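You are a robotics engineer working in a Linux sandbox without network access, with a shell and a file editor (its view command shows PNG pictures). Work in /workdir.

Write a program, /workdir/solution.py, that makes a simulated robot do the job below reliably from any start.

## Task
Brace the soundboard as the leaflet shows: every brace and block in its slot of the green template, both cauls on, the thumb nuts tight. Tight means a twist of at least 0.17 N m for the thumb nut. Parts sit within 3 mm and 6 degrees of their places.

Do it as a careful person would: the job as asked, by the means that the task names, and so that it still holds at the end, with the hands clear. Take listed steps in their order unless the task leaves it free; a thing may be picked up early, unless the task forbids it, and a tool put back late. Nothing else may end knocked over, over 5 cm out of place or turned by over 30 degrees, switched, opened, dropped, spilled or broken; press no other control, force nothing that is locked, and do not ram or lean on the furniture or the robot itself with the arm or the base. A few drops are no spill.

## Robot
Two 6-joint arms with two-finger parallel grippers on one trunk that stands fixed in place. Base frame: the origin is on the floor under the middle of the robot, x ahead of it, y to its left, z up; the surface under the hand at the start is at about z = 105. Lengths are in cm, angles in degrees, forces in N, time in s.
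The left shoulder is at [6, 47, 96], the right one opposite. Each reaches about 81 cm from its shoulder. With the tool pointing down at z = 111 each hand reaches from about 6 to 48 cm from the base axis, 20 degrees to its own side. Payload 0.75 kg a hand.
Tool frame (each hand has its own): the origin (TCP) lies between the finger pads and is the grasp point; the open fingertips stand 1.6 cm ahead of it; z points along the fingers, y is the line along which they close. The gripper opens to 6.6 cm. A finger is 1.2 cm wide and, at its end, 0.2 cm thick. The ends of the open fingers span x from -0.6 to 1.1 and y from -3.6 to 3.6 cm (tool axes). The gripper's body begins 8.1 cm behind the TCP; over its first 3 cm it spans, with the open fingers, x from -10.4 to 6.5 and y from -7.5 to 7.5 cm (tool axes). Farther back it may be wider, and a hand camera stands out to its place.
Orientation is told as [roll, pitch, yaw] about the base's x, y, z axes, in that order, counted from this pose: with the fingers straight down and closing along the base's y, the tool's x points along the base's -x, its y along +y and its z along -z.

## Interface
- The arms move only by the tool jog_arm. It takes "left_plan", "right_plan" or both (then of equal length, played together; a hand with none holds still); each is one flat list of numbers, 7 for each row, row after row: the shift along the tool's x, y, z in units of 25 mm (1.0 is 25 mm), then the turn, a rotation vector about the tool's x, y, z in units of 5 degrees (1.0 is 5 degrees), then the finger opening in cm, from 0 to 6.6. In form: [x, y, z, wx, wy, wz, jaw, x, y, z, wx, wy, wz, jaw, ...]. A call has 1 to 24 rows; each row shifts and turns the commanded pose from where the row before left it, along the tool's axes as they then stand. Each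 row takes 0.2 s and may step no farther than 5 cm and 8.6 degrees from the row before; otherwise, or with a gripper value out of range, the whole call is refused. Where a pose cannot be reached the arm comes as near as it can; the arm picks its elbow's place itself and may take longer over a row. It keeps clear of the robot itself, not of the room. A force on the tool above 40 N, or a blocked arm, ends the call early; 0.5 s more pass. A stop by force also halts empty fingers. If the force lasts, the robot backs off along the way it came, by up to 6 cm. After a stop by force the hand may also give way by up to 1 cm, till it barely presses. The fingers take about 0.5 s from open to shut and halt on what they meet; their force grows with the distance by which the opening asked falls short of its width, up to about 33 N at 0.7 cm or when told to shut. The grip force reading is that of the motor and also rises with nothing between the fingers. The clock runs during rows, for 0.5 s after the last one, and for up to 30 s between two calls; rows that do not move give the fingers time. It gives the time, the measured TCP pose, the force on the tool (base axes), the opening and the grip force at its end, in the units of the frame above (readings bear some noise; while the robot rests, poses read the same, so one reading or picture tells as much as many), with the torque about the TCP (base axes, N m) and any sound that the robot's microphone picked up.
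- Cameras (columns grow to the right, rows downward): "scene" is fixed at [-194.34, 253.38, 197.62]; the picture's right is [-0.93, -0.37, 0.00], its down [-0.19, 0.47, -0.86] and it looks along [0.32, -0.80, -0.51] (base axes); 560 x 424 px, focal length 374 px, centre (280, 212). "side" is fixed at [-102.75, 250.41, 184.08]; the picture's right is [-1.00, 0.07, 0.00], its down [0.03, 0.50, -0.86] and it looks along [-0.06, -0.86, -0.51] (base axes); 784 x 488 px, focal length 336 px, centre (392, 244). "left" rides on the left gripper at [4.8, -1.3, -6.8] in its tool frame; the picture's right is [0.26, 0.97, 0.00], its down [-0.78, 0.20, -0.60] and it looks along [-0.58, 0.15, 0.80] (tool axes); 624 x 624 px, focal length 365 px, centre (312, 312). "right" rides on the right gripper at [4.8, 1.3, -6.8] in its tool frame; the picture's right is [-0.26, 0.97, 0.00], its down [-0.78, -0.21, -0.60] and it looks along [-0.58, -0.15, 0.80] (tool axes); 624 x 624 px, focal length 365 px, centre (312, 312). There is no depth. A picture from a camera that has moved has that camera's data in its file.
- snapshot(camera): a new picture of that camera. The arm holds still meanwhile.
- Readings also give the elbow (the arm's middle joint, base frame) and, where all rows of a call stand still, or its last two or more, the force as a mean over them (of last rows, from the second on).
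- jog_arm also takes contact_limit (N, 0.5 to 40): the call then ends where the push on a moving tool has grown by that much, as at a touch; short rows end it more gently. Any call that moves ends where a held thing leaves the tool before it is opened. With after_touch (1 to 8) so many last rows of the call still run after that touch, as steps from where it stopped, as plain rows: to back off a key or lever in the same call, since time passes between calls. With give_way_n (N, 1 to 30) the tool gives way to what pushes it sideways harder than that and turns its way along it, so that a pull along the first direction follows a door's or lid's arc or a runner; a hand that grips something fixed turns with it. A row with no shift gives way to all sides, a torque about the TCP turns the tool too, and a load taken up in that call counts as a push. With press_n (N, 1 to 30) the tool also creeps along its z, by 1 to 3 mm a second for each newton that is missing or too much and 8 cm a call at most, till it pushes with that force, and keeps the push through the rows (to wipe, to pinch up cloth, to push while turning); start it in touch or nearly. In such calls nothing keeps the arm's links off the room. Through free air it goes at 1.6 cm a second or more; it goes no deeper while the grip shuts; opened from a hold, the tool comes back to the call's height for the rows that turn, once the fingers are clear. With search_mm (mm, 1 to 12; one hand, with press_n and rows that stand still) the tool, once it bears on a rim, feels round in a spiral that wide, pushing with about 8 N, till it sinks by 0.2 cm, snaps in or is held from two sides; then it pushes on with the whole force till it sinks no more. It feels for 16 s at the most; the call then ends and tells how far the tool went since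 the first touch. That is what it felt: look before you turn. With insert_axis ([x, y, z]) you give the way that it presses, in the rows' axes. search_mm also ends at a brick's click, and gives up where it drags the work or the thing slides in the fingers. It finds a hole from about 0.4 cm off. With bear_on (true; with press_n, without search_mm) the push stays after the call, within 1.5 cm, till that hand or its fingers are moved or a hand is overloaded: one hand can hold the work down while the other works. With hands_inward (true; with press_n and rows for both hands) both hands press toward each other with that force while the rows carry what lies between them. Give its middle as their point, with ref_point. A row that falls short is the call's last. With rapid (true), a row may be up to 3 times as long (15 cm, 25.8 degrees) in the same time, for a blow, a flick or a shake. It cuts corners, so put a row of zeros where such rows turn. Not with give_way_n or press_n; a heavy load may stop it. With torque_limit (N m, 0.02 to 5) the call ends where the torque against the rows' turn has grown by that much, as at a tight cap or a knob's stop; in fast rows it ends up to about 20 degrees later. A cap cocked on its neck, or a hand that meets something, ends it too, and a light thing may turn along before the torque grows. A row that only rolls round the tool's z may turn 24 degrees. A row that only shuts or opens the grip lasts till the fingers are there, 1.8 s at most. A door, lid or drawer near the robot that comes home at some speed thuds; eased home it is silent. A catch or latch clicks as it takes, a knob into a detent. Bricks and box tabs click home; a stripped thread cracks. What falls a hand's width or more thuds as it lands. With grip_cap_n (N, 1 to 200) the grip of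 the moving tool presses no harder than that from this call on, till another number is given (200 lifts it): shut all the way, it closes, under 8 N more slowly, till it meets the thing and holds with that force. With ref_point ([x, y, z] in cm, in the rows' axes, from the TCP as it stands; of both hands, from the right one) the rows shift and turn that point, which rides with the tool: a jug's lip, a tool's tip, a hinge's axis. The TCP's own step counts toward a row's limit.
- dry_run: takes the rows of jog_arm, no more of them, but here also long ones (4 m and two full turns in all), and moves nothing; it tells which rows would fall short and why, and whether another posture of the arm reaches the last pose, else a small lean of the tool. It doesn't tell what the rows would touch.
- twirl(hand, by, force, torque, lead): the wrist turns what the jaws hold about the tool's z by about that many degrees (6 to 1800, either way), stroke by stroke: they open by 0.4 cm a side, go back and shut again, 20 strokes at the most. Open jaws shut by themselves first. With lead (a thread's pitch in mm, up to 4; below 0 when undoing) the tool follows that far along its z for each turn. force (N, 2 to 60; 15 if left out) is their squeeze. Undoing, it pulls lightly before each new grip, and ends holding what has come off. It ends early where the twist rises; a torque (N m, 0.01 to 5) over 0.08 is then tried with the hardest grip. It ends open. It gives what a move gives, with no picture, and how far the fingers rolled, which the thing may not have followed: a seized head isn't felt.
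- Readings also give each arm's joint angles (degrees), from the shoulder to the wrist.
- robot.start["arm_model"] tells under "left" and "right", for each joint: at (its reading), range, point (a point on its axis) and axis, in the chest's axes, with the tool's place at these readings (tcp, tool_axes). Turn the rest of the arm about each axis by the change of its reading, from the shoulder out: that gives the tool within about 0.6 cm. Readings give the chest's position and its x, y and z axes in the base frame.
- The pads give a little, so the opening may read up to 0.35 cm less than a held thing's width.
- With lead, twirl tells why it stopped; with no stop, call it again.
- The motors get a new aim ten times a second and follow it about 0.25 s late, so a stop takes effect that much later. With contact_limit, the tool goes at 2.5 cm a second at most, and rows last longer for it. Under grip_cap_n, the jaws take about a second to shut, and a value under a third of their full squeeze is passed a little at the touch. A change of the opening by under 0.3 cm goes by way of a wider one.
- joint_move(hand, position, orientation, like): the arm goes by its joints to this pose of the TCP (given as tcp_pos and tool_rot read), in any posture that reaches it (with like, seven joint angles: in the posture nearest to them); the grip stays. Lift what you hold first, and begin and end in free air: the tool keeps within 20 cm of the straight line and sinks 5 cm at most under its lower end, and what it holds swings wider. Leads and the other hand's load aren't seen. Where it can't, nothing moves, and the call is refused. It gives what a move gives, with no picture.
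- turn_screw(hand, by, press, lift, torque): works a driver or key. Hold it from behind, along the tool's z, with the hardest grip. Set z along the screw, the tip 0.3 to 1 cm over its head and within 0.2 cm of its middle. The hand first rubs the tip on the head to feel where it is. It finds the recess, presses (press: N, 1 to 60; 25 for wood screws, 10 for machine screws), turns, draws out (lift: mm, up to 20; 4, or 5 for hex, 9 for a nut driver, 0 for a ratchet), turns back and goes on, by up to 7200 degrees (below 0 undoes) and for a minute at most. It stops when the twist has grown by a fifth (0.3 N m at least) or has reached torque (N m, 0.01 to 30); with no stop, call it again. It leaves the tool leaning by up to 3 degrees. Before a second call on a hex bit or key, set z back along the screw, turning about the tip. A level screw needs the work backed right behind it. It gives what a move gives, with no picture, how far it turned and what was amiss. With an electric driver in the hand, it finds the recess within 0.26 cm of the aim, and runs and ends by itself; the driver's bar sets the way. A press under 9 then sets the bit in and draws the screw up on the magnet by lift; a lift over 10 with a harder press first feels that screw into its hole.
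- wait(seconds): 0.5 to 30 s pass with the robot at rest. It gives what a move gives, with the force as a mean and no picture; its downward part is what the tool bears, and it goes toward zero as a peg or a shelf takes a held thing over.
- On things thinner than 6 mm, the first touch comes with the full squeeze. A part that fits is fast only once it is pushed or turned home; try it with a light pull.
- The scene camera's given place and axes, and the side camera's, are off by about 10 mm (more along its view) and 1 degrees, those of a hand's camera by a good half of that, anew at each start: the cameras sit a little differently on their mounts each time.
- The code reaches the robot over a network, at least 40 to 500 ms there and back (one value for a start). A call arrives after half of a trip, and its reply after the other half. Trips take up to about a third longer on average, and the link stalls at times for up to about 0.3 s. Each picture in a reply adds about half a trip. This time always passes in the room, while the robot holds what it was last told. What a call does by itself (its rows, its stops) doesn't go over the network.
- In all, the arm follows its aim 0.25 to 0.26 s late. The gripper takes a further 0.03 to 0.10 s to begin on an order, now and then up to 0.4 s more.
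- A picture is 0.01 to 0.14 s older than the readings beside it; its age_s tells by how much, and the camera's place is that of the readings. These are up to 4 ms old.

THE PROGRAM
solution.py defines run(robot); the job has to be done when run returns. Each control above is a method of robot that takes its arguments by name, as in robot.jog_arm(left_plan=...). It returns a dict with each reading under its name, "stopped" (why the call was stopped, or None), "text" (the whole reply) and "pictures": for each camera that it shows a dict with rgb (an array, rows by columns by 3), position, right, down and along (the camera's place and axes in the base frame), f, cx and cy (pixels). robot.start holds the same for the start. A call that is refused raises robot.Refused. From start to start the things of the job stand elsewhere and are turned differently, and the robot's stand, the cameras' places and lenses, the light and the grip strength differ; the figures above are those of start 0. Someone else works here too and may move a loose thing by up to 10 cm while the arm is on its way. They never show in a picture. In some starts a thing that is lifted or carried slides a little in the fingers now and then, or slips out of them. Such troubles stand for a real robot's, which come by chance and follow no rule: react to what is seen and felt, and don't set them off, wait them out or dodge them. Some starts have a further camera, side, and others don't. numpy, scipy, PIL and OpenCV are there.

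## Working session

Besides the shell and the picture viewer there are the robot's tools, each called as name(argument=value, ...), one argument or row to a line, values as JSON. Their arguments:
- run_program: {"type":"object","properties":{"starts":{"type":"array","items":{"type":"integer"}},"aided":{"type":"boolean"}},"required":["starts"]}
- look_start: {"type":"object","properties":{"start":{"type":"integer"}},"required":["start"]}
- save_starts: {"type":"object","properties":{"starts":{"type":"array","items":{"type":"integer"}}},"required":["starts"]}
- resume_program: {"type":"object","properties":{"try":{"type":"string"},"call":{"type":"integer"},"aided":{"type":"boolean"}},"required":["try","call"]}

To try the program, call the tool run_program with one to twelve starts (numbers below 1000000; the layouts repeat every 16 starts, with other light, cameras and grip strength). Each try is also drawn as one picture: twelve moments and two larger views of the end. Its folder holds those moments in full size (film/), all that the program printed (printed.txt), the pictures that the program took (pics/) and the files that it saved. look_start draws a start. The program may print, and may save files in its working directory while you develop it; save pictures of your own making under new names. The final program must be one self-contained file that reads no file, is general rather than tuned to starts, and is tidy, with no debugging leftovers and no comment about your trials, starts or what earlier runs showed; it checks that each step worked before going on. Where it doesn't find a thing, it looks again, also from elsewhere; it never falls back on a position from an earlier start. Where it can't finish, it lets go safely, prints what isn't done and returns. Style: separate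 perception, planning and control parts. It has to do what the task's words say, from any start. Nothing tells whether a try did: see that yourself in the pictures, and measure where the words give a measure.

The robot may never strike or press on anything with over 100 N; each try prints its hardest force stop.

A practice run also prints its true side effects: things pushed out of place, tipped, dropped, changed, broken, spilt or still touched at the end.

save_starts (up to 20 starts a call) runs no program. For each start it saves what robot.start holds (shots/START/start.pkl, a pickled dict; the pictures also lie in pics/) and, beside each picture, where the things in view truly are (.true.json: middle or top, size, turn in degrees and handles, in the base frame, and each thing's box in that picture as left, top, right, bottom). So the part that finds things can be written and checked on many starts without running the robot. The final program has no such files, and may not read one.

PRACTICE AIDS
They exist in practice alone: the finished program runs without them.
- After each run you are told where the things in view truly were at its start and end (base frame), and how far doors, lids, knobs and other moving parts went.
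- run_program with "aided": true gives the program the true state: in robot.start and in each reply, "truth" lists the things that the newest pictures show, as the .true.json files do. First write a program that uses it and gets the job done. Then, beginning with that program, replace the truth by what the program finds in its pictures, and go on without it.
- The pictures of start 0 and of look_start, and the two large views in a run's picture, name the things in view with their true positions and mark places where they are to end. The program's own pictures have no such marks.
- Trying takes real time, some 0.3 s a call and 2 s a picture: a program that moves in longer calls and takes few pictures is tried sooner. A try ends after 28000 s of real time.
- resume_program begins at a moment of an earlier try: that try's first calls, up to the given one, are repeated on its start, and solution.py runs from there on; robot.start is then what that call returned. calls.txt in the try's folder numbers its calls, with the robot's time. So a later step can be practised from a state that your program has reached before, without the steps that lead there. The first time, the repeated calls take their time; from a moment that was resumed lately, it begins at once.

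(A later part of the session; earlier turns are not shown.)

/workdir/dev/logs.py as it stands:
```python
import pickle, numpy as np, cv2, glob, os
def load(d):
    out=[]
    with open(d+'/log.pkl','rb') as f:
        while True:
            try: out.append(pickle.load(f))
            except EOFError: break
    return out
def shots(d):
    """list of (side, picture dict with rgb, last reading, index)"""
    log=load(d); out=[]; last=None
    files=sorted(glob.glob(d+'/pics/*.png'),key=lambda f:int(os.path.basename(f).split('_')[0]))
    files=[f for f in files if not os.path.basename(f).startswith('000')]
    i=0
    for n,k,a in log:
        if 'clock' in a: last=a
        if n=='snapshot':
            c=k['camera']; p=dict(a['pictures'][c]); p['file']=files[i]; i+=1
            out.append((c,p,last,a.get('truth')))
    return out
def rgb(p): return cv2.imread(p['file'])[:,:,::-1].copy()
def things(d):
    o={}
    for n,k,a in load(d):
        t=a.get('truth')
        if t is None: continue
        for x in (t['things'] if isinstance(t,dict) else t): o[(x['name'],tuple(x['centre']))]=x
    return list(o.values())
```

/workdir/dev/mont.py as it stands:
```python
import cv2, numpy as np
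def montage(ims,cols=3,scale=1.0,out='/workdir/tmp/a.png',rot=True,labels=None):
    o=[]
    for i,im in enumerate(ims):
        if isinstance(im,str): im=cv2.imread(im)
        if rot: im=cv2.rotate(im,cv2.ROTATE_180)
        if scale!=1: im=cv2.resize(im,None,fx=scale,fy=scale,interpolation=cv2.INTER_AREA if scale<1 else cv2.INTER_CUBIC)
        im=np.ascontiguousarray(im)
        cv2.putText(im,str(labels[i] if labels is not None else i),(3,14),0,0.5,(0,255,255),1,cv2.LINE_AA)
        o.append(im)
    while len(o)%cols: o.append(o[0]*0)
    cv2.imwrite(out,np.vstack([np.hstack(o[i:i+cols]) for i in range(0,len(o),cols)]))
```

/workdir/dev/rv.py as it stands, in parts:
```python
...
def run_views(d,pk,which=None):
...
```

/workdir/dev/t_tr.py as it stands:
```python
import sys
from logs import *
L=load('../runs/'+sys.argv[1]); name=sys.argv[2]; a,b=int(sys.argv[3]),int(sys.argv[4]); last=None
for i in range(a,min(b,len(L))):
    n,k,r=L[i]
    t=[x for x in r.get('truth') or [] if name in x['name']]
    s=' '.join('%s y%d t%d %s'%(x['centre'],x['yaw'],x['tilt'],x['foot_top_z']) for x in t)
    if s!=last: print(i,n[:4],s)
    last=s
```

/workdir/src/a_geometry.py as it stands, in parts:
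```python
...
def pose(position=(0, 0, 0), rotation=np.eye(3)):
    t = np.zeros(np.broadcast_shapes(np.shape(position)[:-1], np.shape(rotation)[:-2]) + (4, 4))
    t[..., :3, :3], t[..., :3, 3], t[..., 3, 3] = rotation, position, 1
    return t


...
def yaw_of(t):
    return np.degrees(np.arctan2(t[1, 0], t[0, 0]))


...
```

run_program(
  starts=[42,32,16,24,45,46,47,50],
  aided=true,
)

```text
start 42: the program ran to its end; ended at 289 s after 130 calls; force stops 0; side effects: none; picture: runs/033_start42/film.png
truly, at the start (base frame, cm): lower cross brace middle [49.5, 27.6, 80.8], turned -3.0 degrees; upper cross brace middle [51.9, 34.1, 80.8], turned 2.0 degrees; long tone bar middle [47.9, 44.5, 80.6], turned -3.0 degrees; short tone bar middle [71.8, 43.8, 80.6], turned 95.0 degrees; shoulder bar middle [43.6, 37.6, 80.8], turned -1.0 degrees; finger brace middle [65.7, 45.2, 80.6], turned 40.0 degrees; short brace middle [30.7, 29.3, 80.6], turned 54.0 degrees; short brace middle [50.2, -40.2, 80.6], turned -176.0 degrees; finger brace middle [34.1, 45.2, 80.6], turned 1.0 degrees; short brace middle [66.4, 28.8, 80.6], turned -108.0 degrees; short brace middle [73.6, -30.0, 80.6], turned 80.0 degrees; neck block middle [41.5, -41.8, 83.0], turned -122.0 degrees; tail block middle [62.5, -43.3, 83.2], turned -138.0 degrees; walnut caul middle [50.0, -23.4, 80.7], turned -1.0 degrees; walnut caul middle [51.1, -31.4, 80.7], turned -2.0 degrees; thumb nut middle [31.6, -24.4, 80.7], turned -90.0 degrees
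truly, at the end (base frame, cm): lower cross brace middle [42.1, 2.4, 83.1], turned -45.0 degrees; upper cross brace middle [46.0, 1.7, 83.1], turned -135.0 degrees; long tone bar middle [47.9, 44.5, 80.6], turned -3.0 degrees; shoulder bar middle [43.6, 37.6, 80.8], turned -1.0 degrees; short brace middle [50.2, -40.2, 80.6], turned -176.0 degrees; neck block middle [41.5, -41.8, 83.0], turned -122.0 degrees; tail block middle [62.5, -43.3, 83.2], turned -138.0 degrees; walnut caul middle [50.0, -23.4, 80.7], turned -1.0 degrees; walnut caul middle [51.1, -31.4, 80.7], turned -2.0 degrees; thumb nut middle [56.4, -36.8, 80.7], turned -8.0 degrees; thumb nut middle [52.0, -48.0, 80.7], turned -3.0 degrees; bracing board middle [44.4, 1.5, 83.3], turned -90.0 degrees; leaflet middle [77.9, 2.0, 93.3], turned -90.0 degrees
end 287.7 2

start 32: the program ran to its end; ended at 368 s after 152 calls; force stops 0; side effects: none; picture: runs/033_start32/film.png
truly, at the start (base frame, cm): lower cross brace middle [47.8, 35.2, 80.8], turned -3.0 degrees; upper cross brace middle [48.3, 38.6, 80.8], turned -1.0 degrees; long tone bar middle [45.5, 61.2, 80.6], turned -46.0 degrees; short tone bar middle [50.5, 47.2, 80.6], turned -120.0 degrees; shoulder bar middle [70.7, 51.8, 80.8], turned -65.0 degrees; finger brace middle [33.4, 32.3, 80.6], turned 0.0 degrees; finger brace middle [41.9, 46.2, 80.6], turned -20.0 degrees; short brace middle [51.3, 31.6, 80.6], turned -9.0 degrees; neck block middle [56.5, -46.7, 83.0], turned -179.0 degrees; tail block middle [40.1, -46.1, 83.2], turned -122.0 degrees; walnut caul middle [51.1, -19.4, 80.7], turned 4.0 degrees; walnut caul middle [47.9, -28.0, 80.7], turned 1.0 degrees; thumb nut middle [49.3, -41.4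, 80.7], turned -39.0 degrees; thumb nut middle [74.8, -27.2, 80.7], turned -55.0 degrees; thumb nut middle [68.3, -27.1, 80.7], turned -145.0 degrees; thumb nut middle [78.9, -34.6, 80.7], turned 43.0 degrees
truly, at the end (base frame, cm): lower cross brace middle [39.1, 6.9, 83.1], turned -52.0 degrees; upper cross brace middle [46.0, 6.4, 84.1], turned -135.0 degrees; long tone bar middle [45.5, 61.2, 80.6], turned -46.0 degrees; short tone bar middle [50.5, 47.2, 80.6], turned -120.0 degrees; shoulder bar middle [70.7, 51.8, 80.8], turned -65.0 degrees; finger brace middle [33.4, 32.3, 80.6], turned 0.0 degrees; short brace middle [62.1, -40.6, 80.6], turned -129.0 degrees; short brace middle [43.7, -35.3, 80.6], turned -48.0 degrees; neck block middle [56.5, -46.7, 83.0], turned -179.0 degrees; tail block middle [40.1, -46.1, 83.2], turned -122.0 degrees; walnut caul middle [51.1, -19.4, 80.7], turned 4.0 degrees; walnut caul middle [47.9, -28.0, 80.7], turned 1.0 degrees; thumb nut middle [49.3, -41.4, 80.7], turned -39.0 degrees; thumb nut middle [74.8, -27.2, 80.7], turned -55.0 degrees; thumb nut middle [68.3, -27.1, 80.7], turned -145.0 degrees; thumb nut middle [78.9, -34.6, 80.7], turned 43.0 degrees
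end 367.5 2

start 16: the program ran to its end; ended at 194 s after 106 calls; force stops 0; side effects: none; picture: runs/033_start16/film.png
truly, at the start (base frame, cm): lower cross brace middle [47.8, 35.2, 80.8], turned -3.0 degrees; upper cross brace middle [48.3, 38.6, 80.8], turned -1.0 degrees; long tone bar middle [45.5, 61.2, 80.6], turned -46.0 degrees; short tone bar middle [50.5, 47.2, 80.6], turned -120.0 degrees; shoulder bar middle [70.7, 51.8, 80.8], turned -65.0 degrees; finger brace middle [33.4, 32.3, 80.6], turned 0.0 degrees; short brace middle [37.1, 55.8, 80.6], turned -110.0 degrees; finger brace middle [41.9, 46.2, 80.6], turned -20.0 degrees; short brace middle [51.3, 31.6, 80.6], turned -9.0 degrees; neck block middle [56.5, -46.7, 83.0], turned -179.0 degrees; tail block middle [40.1, -46.1, 83.2], turned -122.0 degrees; walnut caul middle [51.1, -19.4, 80.7], turned 4.0 degrees; walnut caul middle [47.9, -28.0, 80.7], turned 1.0 degrees; thumb nut middle [49.3, -41.4, 80.7], turned -39.0 degrees; bracing board middle [50.0, 7.0, 83.3], turned -90.0 degrees
truly, at the end (base frame, cm): lower cross brace middle [41.7, 7.3, 83.1], turned -45.0 degrees; upper cross brace middle [45.6, 6.6, 83.1], turned -135.0 degrees; short tone bar middle [50.5, 47.2, 80.6], turned -120.0 degrees; shoulder bar middle [70.7, 51.8, 80.8], turned -65.0 degrees; short brace middle [62.1, -40.6, 80.6], turned -129.0 degrees; short brace middle [43.7, -35.3, 80.6], turned -48.0 degrees; neck block middle [56.5, -46.7, 83.0], turned -179.0 degrees; tail block middle [40.1, -46.1, 83.2], turned -122.0 degrees; walnut caul middle [51.1, -19.4, 80.7], turned 4.0 degrees; walnut caul middle [47.9, -28.0, 80.7], turned 1.0 degrees; thumb nut middle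 [49.3, -41.4, 80.7], turned -39.0 degrees; thumb nut middle [74.8, -27.2, 80.7], turned -55.0 degrees; thumb nut middle [68.3, -27.1, 80.7], turned -145.0 degrees; thumb nut middle [78.9, -34.6, 80.7], turned 43.0 degrees; bracing board middle [44.0, 6.5, 83.3], turned -90.0 degrees; leaflet middle [77.9, 7.0, 93.3], turned -90.0 degrees
end 193.6 2

start 24: the program ran to its end; ended at 656 s after 303 calls; force stops 0; side effects: br x over is still touched; br x over does not stay where it was left; picture: runs/033_start24/film.png
truly, at the start (base frame, cm): lower cross brace middle [53.7, 33.3, 80.8], turned 6.0 degrees; upper cross brace middle [66.5, 57.6, 80.8], turned 166.0 degrees; long tone bar middle [38.5, 60.5, 80.6], turned 44.0 degrees; short tone bar middle [50.1, 49.0, 80.6], turned -11.0 degrees; shoulder bar middle [45.9, 44.8, 80.8], turned -3.0 degrees; finger brace middle [33.6, 47.6, 80.6], turned -74.0 degrees; short brace middle [63.8, 42.4, 80.6], turned -61.0 degrees; short brace middle [69.1, -36.4, 80.6], turned -160.0 degrees; finger brace middle [52.3, 41.2, 80.6], turned -2.0 degrees; short brace middle [75.0, 37.5, 80.6], turned -84.0 degrees; short brace middle [77.6, -34.8, 80.6], turned 161.0 degrees; neck block middle [51.2, -35.2, 83.0], turned -99.0 degrees; tail block middle [35.4, -30.4, 83.2], turned 50.0 degrees; walnut caul middle [50.0, -18.6, 80.7], turned -1.0 degrees; walnut caul middle [61.3, -26.0, 80.7], turned 10.0 degrees; thumb nut middle [30.5, -19.7, 80.7], turned 75.0 degrees
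truly, at the end (base frame, cm): lower cross brace middle [41.0, 6.6, 83.1], turned -44.0 degrees; upper cross brace middle [45.2, 6.3, 84.4], turned -134.0 degrees; long tone bar middle [38.5, 60.5, 80.6], turned 44.0 degrees; short tone bar middle [50.1, 49.0, 80.6], turned -11.0 degrees; shoulder bar middle [45.9, 44.8, 80.8], turned -3.0 degrees; short brace middle [63.8, 42.4, 80.6], turned -61.0 degrees; finger brace middle [52.3, 41.2, 80.6], turned -2.0 degrees; short brace middle [75.0, 37.5, 80.6], turned -84.0 degrees; neck block middle [51.2, -35.2, 83.0], turned -99.0 degrees; tail block middle [35.4, -30.4, 83.2], turned 50.0 degrees; walnut caul middle [50.0, -18.6, 80.7], turned -1.0 degrees; walnut caul middle [61.3, -26.0, 80.7], turned 10.0 degrees; bracing board middle [44.0, 6.5, 83.3], turned -90.0 degrees; leaflet middle [77.9, 7.0, 93.3], turned -90.0 degrees
FATAL clock
end 656.2 1

start 45: the program ran to its end; ended at 241 s after 120 calls; force stops 0; side effects: none; picture: runs/033_start45/film.png
truly, at the start (base frame, cm): lower cross brace middle [50.7, 37.5, 80.8], turned -4.0 degrees; upper cross brace middle [65.0, 48.2, 80.8], turned -173.0 degrees; long tone bar middle [41.9, 46.4, 80.6], turned -2.0 degrees; short tone bar middle [69.3, 56.9, 80.6], turned -143.0 degrees; shoulder bar middle [42.9, 42.1, 80.8], turned 0.0 degrees; finger brace middle [31.1, 44.0, 80.6], turned -93.0 degrees; short brace middle [42.4, 55.7, 80.6], turned -129.0 degrees; short brace middle [47.0, -36.0, 80.6], turned -4.0 degrees; finger brace middle [71.4, 33.2, 80.6], turned 157.0 degrees; short brace middle [71.3, -37.2, 80.6], turned -154.0 degrees; neck block middle [38.4, -31.8, 83.0], turned -85.0 degrees; tail block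 middle [68.0, -31.5, 83.2], turned 109.0 degrees; walnut caul middle [51.8, -18.9, 80.7], turned 1.0 degrees; walnut caul middle [56.7, -25.6, 80.7], turned -6.0 degrees; thumb nut middle [57.7, -41.6, 80.7], turned -168.0 degrees; thumb nut middle [60.4, -33.1, 80.7], turned -80.0 degrees
truly, at the end (base frame, cm): lower cross brace middle [43.0, 7.4, 83.1], turned -45.0 degrees; upper cross brace middle [46.9, 6.7, 83.1], turned -135.0 degrees; long tone bar middle [41.9, 46.4, 80.6], turned -2.0 degrees; short tone bar middle [69.3, 56.9, 80.6], turned -143.0 degrees; shoulder bar middle [42.9, 42.1, 80.8], turned 0.0 degrees; short brace middle [47.0, -36.0, 80.6], turned -4.0 degrees; short brace middle [71.3, -37.2, 80.6], turned -154.0 degrees; neck block middle [38.4, -31.8, 83.0], turned -85.0 degrees; tail block middle [68.0, -31.5, 83.2], turned 109.0 degrees; walnut caul middle [51.8, -18.9, 80.7], turned 1.0 degrees; walnut caul middle [56.7, -25.6, 80.7], turned -6.0 degrees; thumb nut middle [57.7, -41.6, 80.7], turned -168.0 degrees; thumb nut middle [60.4, -33.1, 80.7], turned -80.0 degrees; thumb nut middle [38.1, -39.2, 80.7], turned 88.0 degrees; thumb nut middle [49.6, -31.8, 80.7], turned -141.0 degrees; bracing board middle [45.3, 6.6, 83.3], turned -90.0 degrees
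end 240.6 2

start 46: the program ran to its end; ended at 509 s after 222 calls; force stops 0; side effects: none; picture: runs/033_start46/film.png
truly, at the start (base frame, cm): lower cross brace middle [48.0, 29.3, 80.8], turned 5.0 degrees; upper cross brace middle [49.0, 33.5, 80.8], turned 0.0 degrees; long tone bar middle [40.7, 53.7, 80.6], turned 161.0 degrees; short tone bar middle [70.8, 36.2, 80.6], turned 107.0 degrees; shoulder bar middle [42.0, 38.9, 80.8], turned 164.0 degrees; finger brace middle [62.1, 42.0, 80.6], turned -106.0 degrees; short brace middle [33.5, 45.8, 80.6], turned -6.0 degrees; short brace middle [30.1, -38.9, 80.6], turned -94.0 degrees; finger brace middle [71.6, 49.0, 80.6], turned 156.0 degrees; short brace middle [57.0, 42.0, 80.6], turned 96.0 degrees; short brace middle [58.7, -44.6, 80.6], turned 101.0 degrees; neck block middle [64.3, -39.1, 83.0], turned 12.0 degrees; tail block middle [38.9, -47.0, 83.2], turned -173.0 degrees; walnut caul middle [50.9, -25.8, 80.7], turned -3.0 degrees; walnut caul middle [59.0, -32.3, 80.7], turned -2.0 degrees; thumb nut middle [45.4, -50.2, 80.7], turned -5.0 degrees
truly, at the end (base frame, cm): lower cross brace middle [41.9, 2.3, 83.1], turned -45.0 degrees; upper cross brace middle [45.7, 1.6, 83.1], turned -135.0 degrees; long tone bar middle [40.7, 53.7, 80.6], turned 161.0 degrees; short tone bar middle [70.8, 36.2, 80.6], turned 107.0 degrees; shoulder bar middle [42.0, 38.9, 80.8], turned 164.0 degrees; short brace middle [58.7, -44.6, 80.6], turned 101.0 degrees; neck block middle [64.3, -39.1, 83.0], turned 12.0 degrees; tail block middle [38.9, -47.0, 83.2], turned -173.0 degrees; walnut caul middle [50.9, -25.8, 80.7], turned -3.0 degrees; walnut caul middle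 [59.0, -32.3, 80.7], turned -2.0 degrees; thumb nut middle [45.4, -50.2, 80.7], turned -5.0 degrees; thumb nut middle [46.9, -55.5, 80.7], turned -175.0 degrees; thumb nut middle [58.1, -37.5, 80.7], turned 162.0 degrees; bracing board middle [44.2, 1.6, 83.3], turned -90.0 degrees; leaflet middle [77.9, 2.0, 93.3], turned -90.0 degrees
end 508.1 2

start 47: the program ran to its end; ended at 606 s after 314 calls; force stops 0; side effects: none; picture: runs/033_start47/film.png
truly, at the start (base frame, cm): lower cross brace middle [48.9, 24.5, 80.8], turned 4.0 degrees; upper cross brace middle [49.8, 28.1, 80.8], turned 1.0 degrees; long tone bar middle [40.5, 36.7, 80.6], turned -11.0 degrees; short tone bar middle [62.3, 48.8, 80.6], turned 158.0 degrees; shoulder bar middle [45.0, 42.8, 80.8], turned 1.0 degrees; finger brace middle [48.6, 54.1, 80.6], turned 51.0 degrees; short brace middle [70.4, 25.4, 80.6], turned 96.0 degrees; short brace middle [45.6, -48.0, 80.6], turned -162.0 degrees; finger brace middle [30.5, 29.5, 80.6], turned 110.0 degrees; short brace middle [55.1, 33.0, 80.6], turned -41.0 degrees; neck block middle [46.1, -55.2, 83.0], turned 96.0 degrees; tail block middle [73.3, -38.5, 83.2], turned -147.0 degrees; walnut caul middle [47.6, -30.3, 80.7], turned 2.0 degrees; walnut caul middle [51.4, -38.8, 80.7], turned 9.0 degrees; thumb nut middle [67.9, -45.4, 80.7], turned -93.0 degrees; bracing board middle [50.0, -3.0, 83.3], turned -90.0 degrees
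truly, at the end (base frame, cm): lower cross brace middle [38.1, 2.7, 83.4], turned -47.0 degrees; upper cross brace middle [49.8, 28.1, 80.8], turned 1.0 degrees; long tone bar middle [40.5, 36.7, 80.6], turned -11.0 degrees; short tone bar middle [62.3, 48.8, 80.6], turned 158.0 degrees; shoulder bar middle [45.0, 42.8, 80.8], turned 1.0 degrees; finger brace middle [48.6, 54.1, 80.6], turned 51.0 degrees; short brace middle [45.6, -48.0, 80.6], turned -162.0 degrees; short brace middle [33.4, -56.6, 80.6], turned -79.0 degrees; neck block middle [46.1, -55.2, 83.0], turned 96.0 degrees; tail block middle [73.3, -38.5, 83.2], turned -147.0 degrees; walnut caul middle [47.6, -30.3, 80.7], turned 2.0 degrees; walnut caul middle [51.4, -38.8, 80.7], turned 9.0 degrees; thumb nut middle [35.7, -47.1, 80.7], turned -165.0 degrees; thumb nut middle [60.6, -48.8, 80.7], turned 53.0 degrees; thumb nut middle [67.9, -45.4, 80.7], turned -93.0 degrees; thumb nut middle [52.0, -52.8, 80.7], turned 82.0 degrees
FATAL clock
end 606.4 1

start 50: the program ran to its end; ended at 293 s after 137 calls; force stops 0; side effects: none; picture: runs/033_start50/film.png
truly, at the start (base frame, cm): lower cross brace middle [57.1, 47.2, 80.8], turned 159.0 degrees; upper cross brace middle [49.5, 31.8, 80.8], turned -1.0 degrees; long tone bar middle [32.3, 38.5, 80.6], turned 99.0 degrees; short tone bar middle [41.9, 36.5, 80.6], turned -164.0 degrees; shoulder bar middle [55.9, 23.3, 80.8], turned 6.0 degrees; finger brace middle [72.1, 30.0, 80.6], turned -135.0 degrees; short brace middle [72.3, 25.3, 80.6], turned -173.0 degrees; short brace middle [67.6, -46.6, 80.6], turned 23.0 degrees; finger brace middle [39.2, 43.9, 80.6], turned -157.0 degrees; short brace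 middle [35.4, 26.1, 80.6], turned -42.0 degrees; short brace middle [60.0, -49.6, 80.6], turned 3.0 degrees; neck block middle [46.2, -58.3, 83.0], turned 116.0 degrees; tail block middle [51.6, -46.3, 83.2], turned 83.0 degrees; walnut caul middle [48.8, -31.0, 80.7], turned -2.0 degrees; walnut caul middle [47.9, -36.3, 80.7], turned 3.0 degrees; thumb nut middle [56.5, -41.2, 80.7], turned 70.0 degrees
truly, at the end (base frame, cm): lower cross brace middle [41.9, -1.8, 83.1], turned -47.0 degrees; upper cross brace middle [45.8, -2.7, 83.1], turned -137.0 degrees; long tone bar middle [32.3, 38.5, 80.6], turned 99.0 degrees; short tone bar middle [41.9, 36.5, 80.6], turned -164.0 degrees; shoulder bar middle [55.9, 23.3, 80.8], turned 6.0 degrees; finger brace middle [72.1, 30.0, 80.6], turned -135.0 degrees; short brace middle [72.3, 25.3, 80.6], turned -173.0 degrees; short brace middle [67.6, -46.6, 80.6], turned 23.0 degrees; finger brace middle [39.2, 43.9, 80.6], turned -157.0 degrees; short brace middle [35.4, 26.1, 80.6], turned -42.0 degrees; short brace middle [60.0, -49.6, 80.6], turned 3.0 degrees; neck block middle [46.2, -58.3, 83.0], turned 116.0 degrees; tail block middle [51.6, -46.3, 83.2], turned 83.0 degrees; walnut caul middle [48.8, -31.0, 80.7], turned -2.0 degrees; walnut caul middle [47.9, -36.3, 80.7], turned 3.0 degrees; thumb nut middle [56.5, -41.2, 80.7], turned 70.0 degrees
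end 292.4 2
```

```bash
cd /workdir; cat > dev/taps.sh <<'E'
for d in "$@"; do echo; echo == $d; sed -n '/DUMP p0/,/DUMP p1/p' $d/notes.txt | awk '
/work/{h=$4; y=$3; next}
/   tap /{t=$0; sub(/.* t/,"",t); split(t,a," "); printf "(%s>%s h%s t%s) ",$2,$3,h,a[1]; next}
/mesh/{t=$0; sub(/.* t/,"",t); split(t,a," "); printf "M%s[%s %s %s t%s] ",$2,$3,$4,$5,a[1]; next}
/carry/{printf "\n%s\n",$(NF-3)" "$(NF-2); next}
/confirm|SETBACK/{print; next}
/hold/{printf "HOLD "; next}' | cut -c1-${W:-900}; done
E
bash dev/taps.sh runs/033_start{42,32,16,24,45,46,50}
```

```text
== runs/033_start42

l5)>r(u4 l10)
HOLD 
r(u4 l10)
HOLD (0.00>-0.13 h-0.00 t14) (0.03>0.02 h-0.00 t6) (0.11>-0.03 h-0.06 t2) (0.13>0.23 h-0.24 t0) (0.11>0.18 h-0.24 t1) (0.08>0.08 h-0.25 t1) (-0.21>-0.28 h-0.13 t0) (-0.12>0.07 h-0.61 t3) M0[-0.22 0.80 0.87 t0] M0[-0.05 0.08 0.13 t0] M1[-0.09 0.11 0.08 t0]   confirm 0.05 TRUE foot 82.3 tilt 0

== runs/033_start32

l(u0 l0)
HOLD (0.00>-0.07 h-0.09 t4) (0.06>-0.15 h-0.11 t14) (0.06>0.21 h-0.10 t4) (0.05>0.17 h-0.11 t3) (0.04>0.06 h-0.28 t0) M0[0.05 0.32 1.25 t0] M0[0.34 -0.16 0.98 t1] M0[0.19 -0.16 0.77 t0] M1[0.25 -0.18 0.75 t1] M0[0.08 0.05 0.57 t31] M1[0.36 -0.35 0.47 t89] M2[-0.18 0.07 0.47 t90] M3[0.32 -0.25 0.44 t90] M0[-0.29 0.18 0.39 t90] M1[0.41 -0.12 0.35 t90] M2[-0.27 0.07 0.66 t90] M3[0.23 0.02 0.99 t88] M4[0.27 -0.13 1.15 t90] M5[0.18 0.03 1.04 t85] M6[0.43 -0.15 1.04 t85] M7[0.27 0.04 0.98 t90]   confirm inf TRUE foot 82.3 tilt 5
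  confirm inf TRUE foot 82.3 tilt 5
M0[-0.00 0.08 0.15 t90] M1[0.28 0.04 0.11 t90] M2[-0.19 -0.04 0.19 t90]   confirm inf TRUE foot 82.3 tilt 4
  confirm 0.19 TRUE foot 82.3 tilt 4

== runs/033_start16

l(u0 l0)
HOLD (0.00>-0.07 h-0.18 t4) (0.06>0.10 h-0.48 t0) M0[-0.01 0.39 0.91 t0] M0[0.07 -0.09 0.36 t0] M0[0.09 -0.05 0.06 t0]   confirm 0.08 TRUE foot 82.3 tilt 0

== runs/033_start24

l(u4 l5)
HOLD (0.00>0.27 h-0.12 t17) (0.00>-0.11 h-0.11 t5) (0.04>0.48 h-0.56 t53) M0[0.01 0.29 0.98 t60] M0[-0.39 -0.13 0.53 t36] M1[-0.53 -0.08 0.51 t51] M2[-0.50 0.06 0.49 t70] M3[0.71 -0.26 0.41 t90] M4[-0.38 -0.03 0.46 t90] M0[0.73 -0.12 0.37 t90] M1[0.31 -0.20 0.36 t90] M2[-0.49 -0.00 0.55 t90] M3[0.63 -0.13 0.29 t90] M4[-0.15 -0.08 0.37 t90] M5[0.40 -0.18 0.27 t90] M6[-0.10 -0.09 0.50 t90] M7[0.25 -0.13 0.23 t90]   confirm 0.61 TRUE foot 82.7 tilt 0
  confirm 0.57 TRUE foot 82.7 tilt 0
M0[-0.02 -0.10 0.15 t90] M1[0.51 -0.11 0.10 t90]   confirm 0.87 TRUE foot 82.3 tilt 2
  confirm 0.85 TRUE foot 82.3 tilt 2
M0[0.09 -0.07 0.15 t90]   confirm 0.87 TRUE foot 82.3 tilt 2
  confirm 0.88 TRUE foot 82.3 tilt 2

r(u4 l20)
HOLD (0.00>0.04 h0.00 t90) (-0.07>-0.08 h-0.01 t90) (0.13>0.13 h0.01 t90) (-0.15>-0.18 h0.01 t90) (-0.02>-0.02 h0.02 t90) (0.22>0.23 h0.00 t90) (-0.25>-0.23 h-0.01 t90) (0.08>0.05 h0.01 t90) (-0.11>-0.18 h0.00 t90) (0.31>0.36 h-0.01 t90) (0.17>0.24 h-0.00 t90) (-0.35>-0.20 h-0.00 t90) (-0.36>-0.32 h0.00 t90) (-0.06>-0.14 h0.01 t90) (0.12>0.03 h0.01 t90) (0.15>0.22 h-0.01 t90) (-0.43>-0.33 h-0.02 t90) (-0.46>-0.45 h-0.01 t90) (0.13>0.01 h-0.03 t90) (0.46>0.46 h-0.01 t90) (0.14>0.19 h-0.00 t90) (-0.56>-0.58 h-0.01 t90) (-0.07>-0.03 h0.01 t90) (0.57>0.62 h-0.01 t90) (0.35>0.35 h-0.03 t90) HOLD (0.00>0.17 h0.01 t90) (-0.01>0.08 h0.02 t90) (-0.05>-0.03 h0.02 t90) (-0.13>-0.11 h0.00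 t90) (0.02>0.03 h0.02 t90) (-0.21>-0.23 h0.00 t90) (0.26>0.24 h0.01 t90) (-0.11>0.00 h0.01 t90) (-0.15>-0.22 h0.01 t90) (-0.11>-0.13 h0.01 t90) (0.34>0.36 h0.01 t90) (-0.36>-0.22 h-0.00 t90) (0.13>0.12 h-0.01 t90) 

== runs/033_start45

l(u4 l5)
HOLD (0.00>-0.01 h0.10 t4) (0.09>0.14 h-0.04 t1) (-0.10>-0.07 h0.05 t6) (-0.17>-0.25 h0.09 t2) (0.06>0.09 h-0.61 t2) M0[-0.09 0.53 1.01 t0] M1[0.24 0.08 0.92 t0] M0[0.07 -0.10 0.81 t1] M0[-0.02 -0.03 0.24 t0] M1[-0.01 0.06 0.20 t0] M2[-0.04 0.06 0.35 t0] M3[-0.01 -0.05 0.18 t0] M4[-0.04 0.07 0.22 t0] M5[-0.02 -0.07 0.17 t0] M6[-0.15 0.04 0.23 t0] M7[0.01 -0.05 0.18 t0]   confirm 0.03 TRUE foot 82.3 tilt 0

== runs/033_start46

l5)>r(u4 l15)
HOLD 
r(u4 l15)
HOLD (0.00>0.08 h-0.03 t3) (-0.05>0.23 h-0.54 t12) M0[-0.10 0.69 0.98 t9] M1[-0.12 0.20 0.97 t6] M2[0.02 -0.01 0.87 t0] M3[-0.06 0.03 0.87 t0] M4[0.12 0.09 0.86 t0] M5[0.13 -0.00 0.88 t0] M6[0.13 0.09 0.86 t0] M7[0.09 0.08 0.88 t0]   confirm inf TRUE foot 82.7 tilt 2
  confirm inf TRUE foot 82.7 tilt 2
M0[-0.02 0.09 0.15 t0]   confirm inf TRUE foot 82.3 tilt 3
  confirm inf TRUE foot 82.3 tilt 3
M0[0.10 0.16 0.15 t1]   confirm inf TRUE foot 82.3 tilt 3
  confirm inf TRUE foot 82.3 tilt 3

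r(u4 l10)
HOLD (0.00>0.06 h-0.08 t1) (-0.06>0.04 h-0.11 t0) (-0.09>0.03 h-0.10 t0) (-0.11>0.10 h-0.58 t12) M0[-0.06 0.71 0.87 t9] M1[-0.06 0.10 0.80 t8] M0[0.20 0.19 0.68 t0] M1[-0.04 0.23 0.70 t0] M2[0.04 0.00 0.67 t0] M3[0.05 0.09 0.70 t0] M4[0.05 0.12 0.71 t0] M5[0.03 0.09 0.70 t0] M6[0.09 0.19 0.66 t0] M7[0.11 0.10 0.67 t0]   confirm inf TRUE foot 82.3 tilt 3
  confirm inf TRUE foot 82.3 tilt 3
M0[0.08 0.20 0.15 t0]   confirm 0.10 TRUE foot 82.3 tilt 0

== runs/033_start50

l10)>r(u4 l5)
HOLD 
r(u4 l5)
HOLD (0.00>-0.14 h-0.05 t10) (0.02>-0.09 h0.04 t1) (0.05>0.16 h-0.57 t10) M0[-0.09 0.62 0.96 t2] M0[-0.09 -0.10 0.37 t0] M1[-0.13 -0.10 0.24 t0] M2[-0.27 -0.18 0.27 t0] M3[-0.05 -0.10 0.28 t0] M4[-0.24 -0.14 0.29 t0] M5[-0.00 -0.13 0.28 t0] M6[-0.20 -0.16 0.26 t0] M7[0.00 -0.10 0.23 t0]   confirm 0.15 TRUE foot 82.3 tilt 0
```

```bash
cd /workdir; sed -n '/DUMP drawn/,/DUMP s1/p' runs/033_start47/notes.txt | grep -v -E "  board|  pic " | cut -c1-150 | head -50; grep SETB runs/033_start47/notes.txt | cut -c1-100
```

```text
DUMP drawn call 59 clock 96.3
 berth 0 None
  votes 2.00
 carry lower cross brace 48.96 24.77 80.80 l(u-2 l15) t 103.4
  track ('-0.22 -0.12 0.09', '0.10 0.00 0.06', '0.59')
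  pick miss -0.07 -0.01 -0.05 gap 0.81 after -0.09 -0.02 -0.05
  hold [-0.00 0.00 0.09 -0.25 -0.01 0.05 | 0.89] [-0.00 0.01 0.06 -0.27 0.30 0.12 | 0.89]
   work7 0.02 0.19 0.00 0.02 0.07 0.51 [-0.5  1.2 11.1] False
   hover -0.16 0.02 -0.49
   hover 0.11 0.12 0.03
   sway (0.25, 0.3, 0) 0.6
   work35 0.14 -0.04 0.11 -0.05 -0.51 0.02 [ 2.6 -3.4 10.6] False
   work16 0.19 -0.03 0.10 -0.25 -0.21 0.15 [-0.7  0.1  7.5] False
   work16 -0.08 0.12 0.52 -0.06 -0.00 0.11 [ 6.5 -7.1 -0.1] False
   work16 -0.33 -0.16 0.28 -0.07 0.39 -0.30 [ 4.3 -9.2  5.2] False
   work16 -0.37 0.21 0.26 -0.16 0.59 0.28 [ 0.6 -1.6  1.6] False
   work16 -0.17 -0.02 -0.12 -0.17 0.78 0.07 [ 1.6 -3.  15.1] False
   relaxed -0.07 0.09 0.05
   opened -0.08 0.12 0.06
  inplace 1 -0.22 0.04 0.17 0.64 1.58 0.18 rise 0.55 doubt 0.08 a 0.50
  confirm inf TRUE foot 82.3 tilt 1
  inplace 2 -0.28 0.03 0.14 -0.29 1.75 0.06 rise 0.56 doubt 0.03 a 0.52
  confirm inf TRUE foot 82.3 tilt 1
  track ('-0.36 0.03 -0.65', '0.15 0.01 0.07', '0.85')
  votes 2.00
 carry lower cross brace 42.85 -1.90 83.30 l(u-2 l20) t 165.5
  track ('-0.26 -0.02 0.03', '0.14 0.01 0.09', '0.51')
  pick miss 0.07 -0.08 -0.05 gap 0.8 after 0.09 -0.07 -0.00
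  hold [0.00 -0.03 0.06 -0.11 0.32 0.05 | 0.86] [0.00 -0.01 -0.01 -0.19 0.96 0.26 | 0.84]
   work7 0.04 0.12 0.08 -0.24 -0.28 0.43 [ 1.4 -2.4 11.3] False
   hover -0.08 -0.05 -0.16
   sway (0.25, 0.3, 0) 0.6
   work35 0.19 -0.04 0.13 -0.23 -0.68 0.24 [ 1.7 -3.   9.2] False
   work16 0.22 -0.06 0.11 -0.52 -0.29 0.03 [-2.7  3.5  6.2] False
   work16 -0.23 0.00 0.11 -0.25 0.31 -0.06 [ 4.9 -6.9 -1.9] False
   work16 0.09 -0.07 0.07 -0.15 -0.07 0.07 [ 2.8 -3.  13.6] False
   work16 0.01 -0.05 -0.00 -0.15 0.32 0.17 [ 4.6 -5.7 13.6] False
   relaxed -0.08 0.02 0.03
   opened -0.07 0.03 0.04
  inplace 1 -0.21 0.05 0.12 0.59 1.62 0.22 rise 0.51 doubt 0.07 a 0.50
  confirm inf TRUE foot 82.3 tilt 1
  inplace 2 -0.27 -0.04 0.13 0.03 1.92 0.13 rise 0.59 doubt 0.03 a 0.51
  confirm inf TRUE foot 82.3 tilt 1
  track ('-0.44 -0.06 -0.47', '0.14 0.01 0.07', '0.85')
  votes 2.00
 carry lower cross brace 42.80 -1.93 83.30 l(u0 l20) t 218.6
  track ('-0.72 0.01 -0.10', '0.14 0.01 0.08', '0.50')
  pick miss 0.02 0.10 0.02 gap 0.79 after 0.09 0.01 0.10
  hold [-0.00 -0.05 0.04 -0.83 0.40 -0.01 | 0.76] [0.01 -0.03 -0.03 -0.96 1.27 0.23 | 0.73]
   work7 0.24 0.58 0.08 -0.42 -0.30 0.33 [ 6.9 -8.9 12.2] False
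```

```bash
cd /workdir/dev; python - <<'E'
from rv import *
sc,V=run_views('../runs/033_start47','drawn')
print([os.path.basename(v.file) for v in V[16:26]])
p=[p for p in sc.parts if p.kind is LOWER_CROSS][0]; print(p.pose[:3,3],yaw_of(p.pose),p.distance)
montage([v.file for v in V[17:23]],cols=3,scale=0.9)
E
python t_tr.py 033_start47 "lower cross" 59 90 | cut -c1-100 | head -30; grep -E "SETB" ../runs/033_start47/notes.txt | cut -c1-100
```

```text
59 snap [48.9, 24.5, 80.8] y4 t0 [80.0, 81.6]
63 jog_ [43.3, 24.0, 80.8] y4 t0 [80.0, 81.6]
64 snap [43.1, 24.0, 80.8] y4 t0 [80.0, 81.6]
65 jog_ [42.3, 23.9, 80.8] y4 t0 [80.0, 81.6]
69 jog_ [42.3, 24.0, 80.8] y4 t0 [80.0, 81.6]
70 jog_ [42.4, 23.9, 82.3] y4 t0 [81.5, 83.1]
71 jog_ [38.1, 2.7, 84.7] y-47 t0 [83.8, 85.5]
72 snap [38.1, 2.7, 84.6] y-47 t0 [83.8, 85.5]
73 jog_ [39.1, 2.9, 84.2] y-47 t0 [83.4, 85.1]
74 jog_ [39.2, 2.7, 83.5] y-46 t0 [82.7, 84.3]
75 jog_ [38.2, 2.8, 83.5] y-47 t0 [82.6, 84.3]
76 jog_ [38.4, 2.6, 84.0] y-46 t0 [83.1, 84.8]
77 jog_ [38.3, 2.8, 83.5] y-46 t0 [82.7, 84.3]
78 jog_ [38.3, 2.5, 83.4] y-47 t1 [82.3, 84.4]
79 jog_ [38.3, 2.5, 83.4] y-46 t1 [82.3, 84.4]
80 jog_ [38.3, 2.8, 83.7] y-47 t1 [82.7, 84.6]
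81 jog_ [37.9, 2.8, 83.5] y-47 t0 [82.7, 84.3]
82 jog_ [38.1, 3.0, 83.5] y-46 t0 [82.7, 84.3]
83 jog_ [38.1, 2.8, 83.4] y-47 t1 [82.3, 84.4]
84 jog_ [38.0, 2.9, 83.4] y-47 t1 [82.3, 84.5]
85 jog_ [38.0, 2.9, 83.4] y-47 t1 [82.3, 84.4]Traceback (most recent call last):
  File "<stdin>", line 1, in <module>
  File "/workdir/dev/rv.py", line 5, in <module>
    _c=os.getcwd(); os.chdir('/workdir/tmp'); exec(open('/workdir/dev/x.py').read()); os.chdir(_c)
                                              ~~~~^^^^^^^^^^^^^^^^^^^^^^^^^^^^^^^^^^
  File "<string>", line 3, in <module>
ModuleNotFoundError: No module named 'explib'
```

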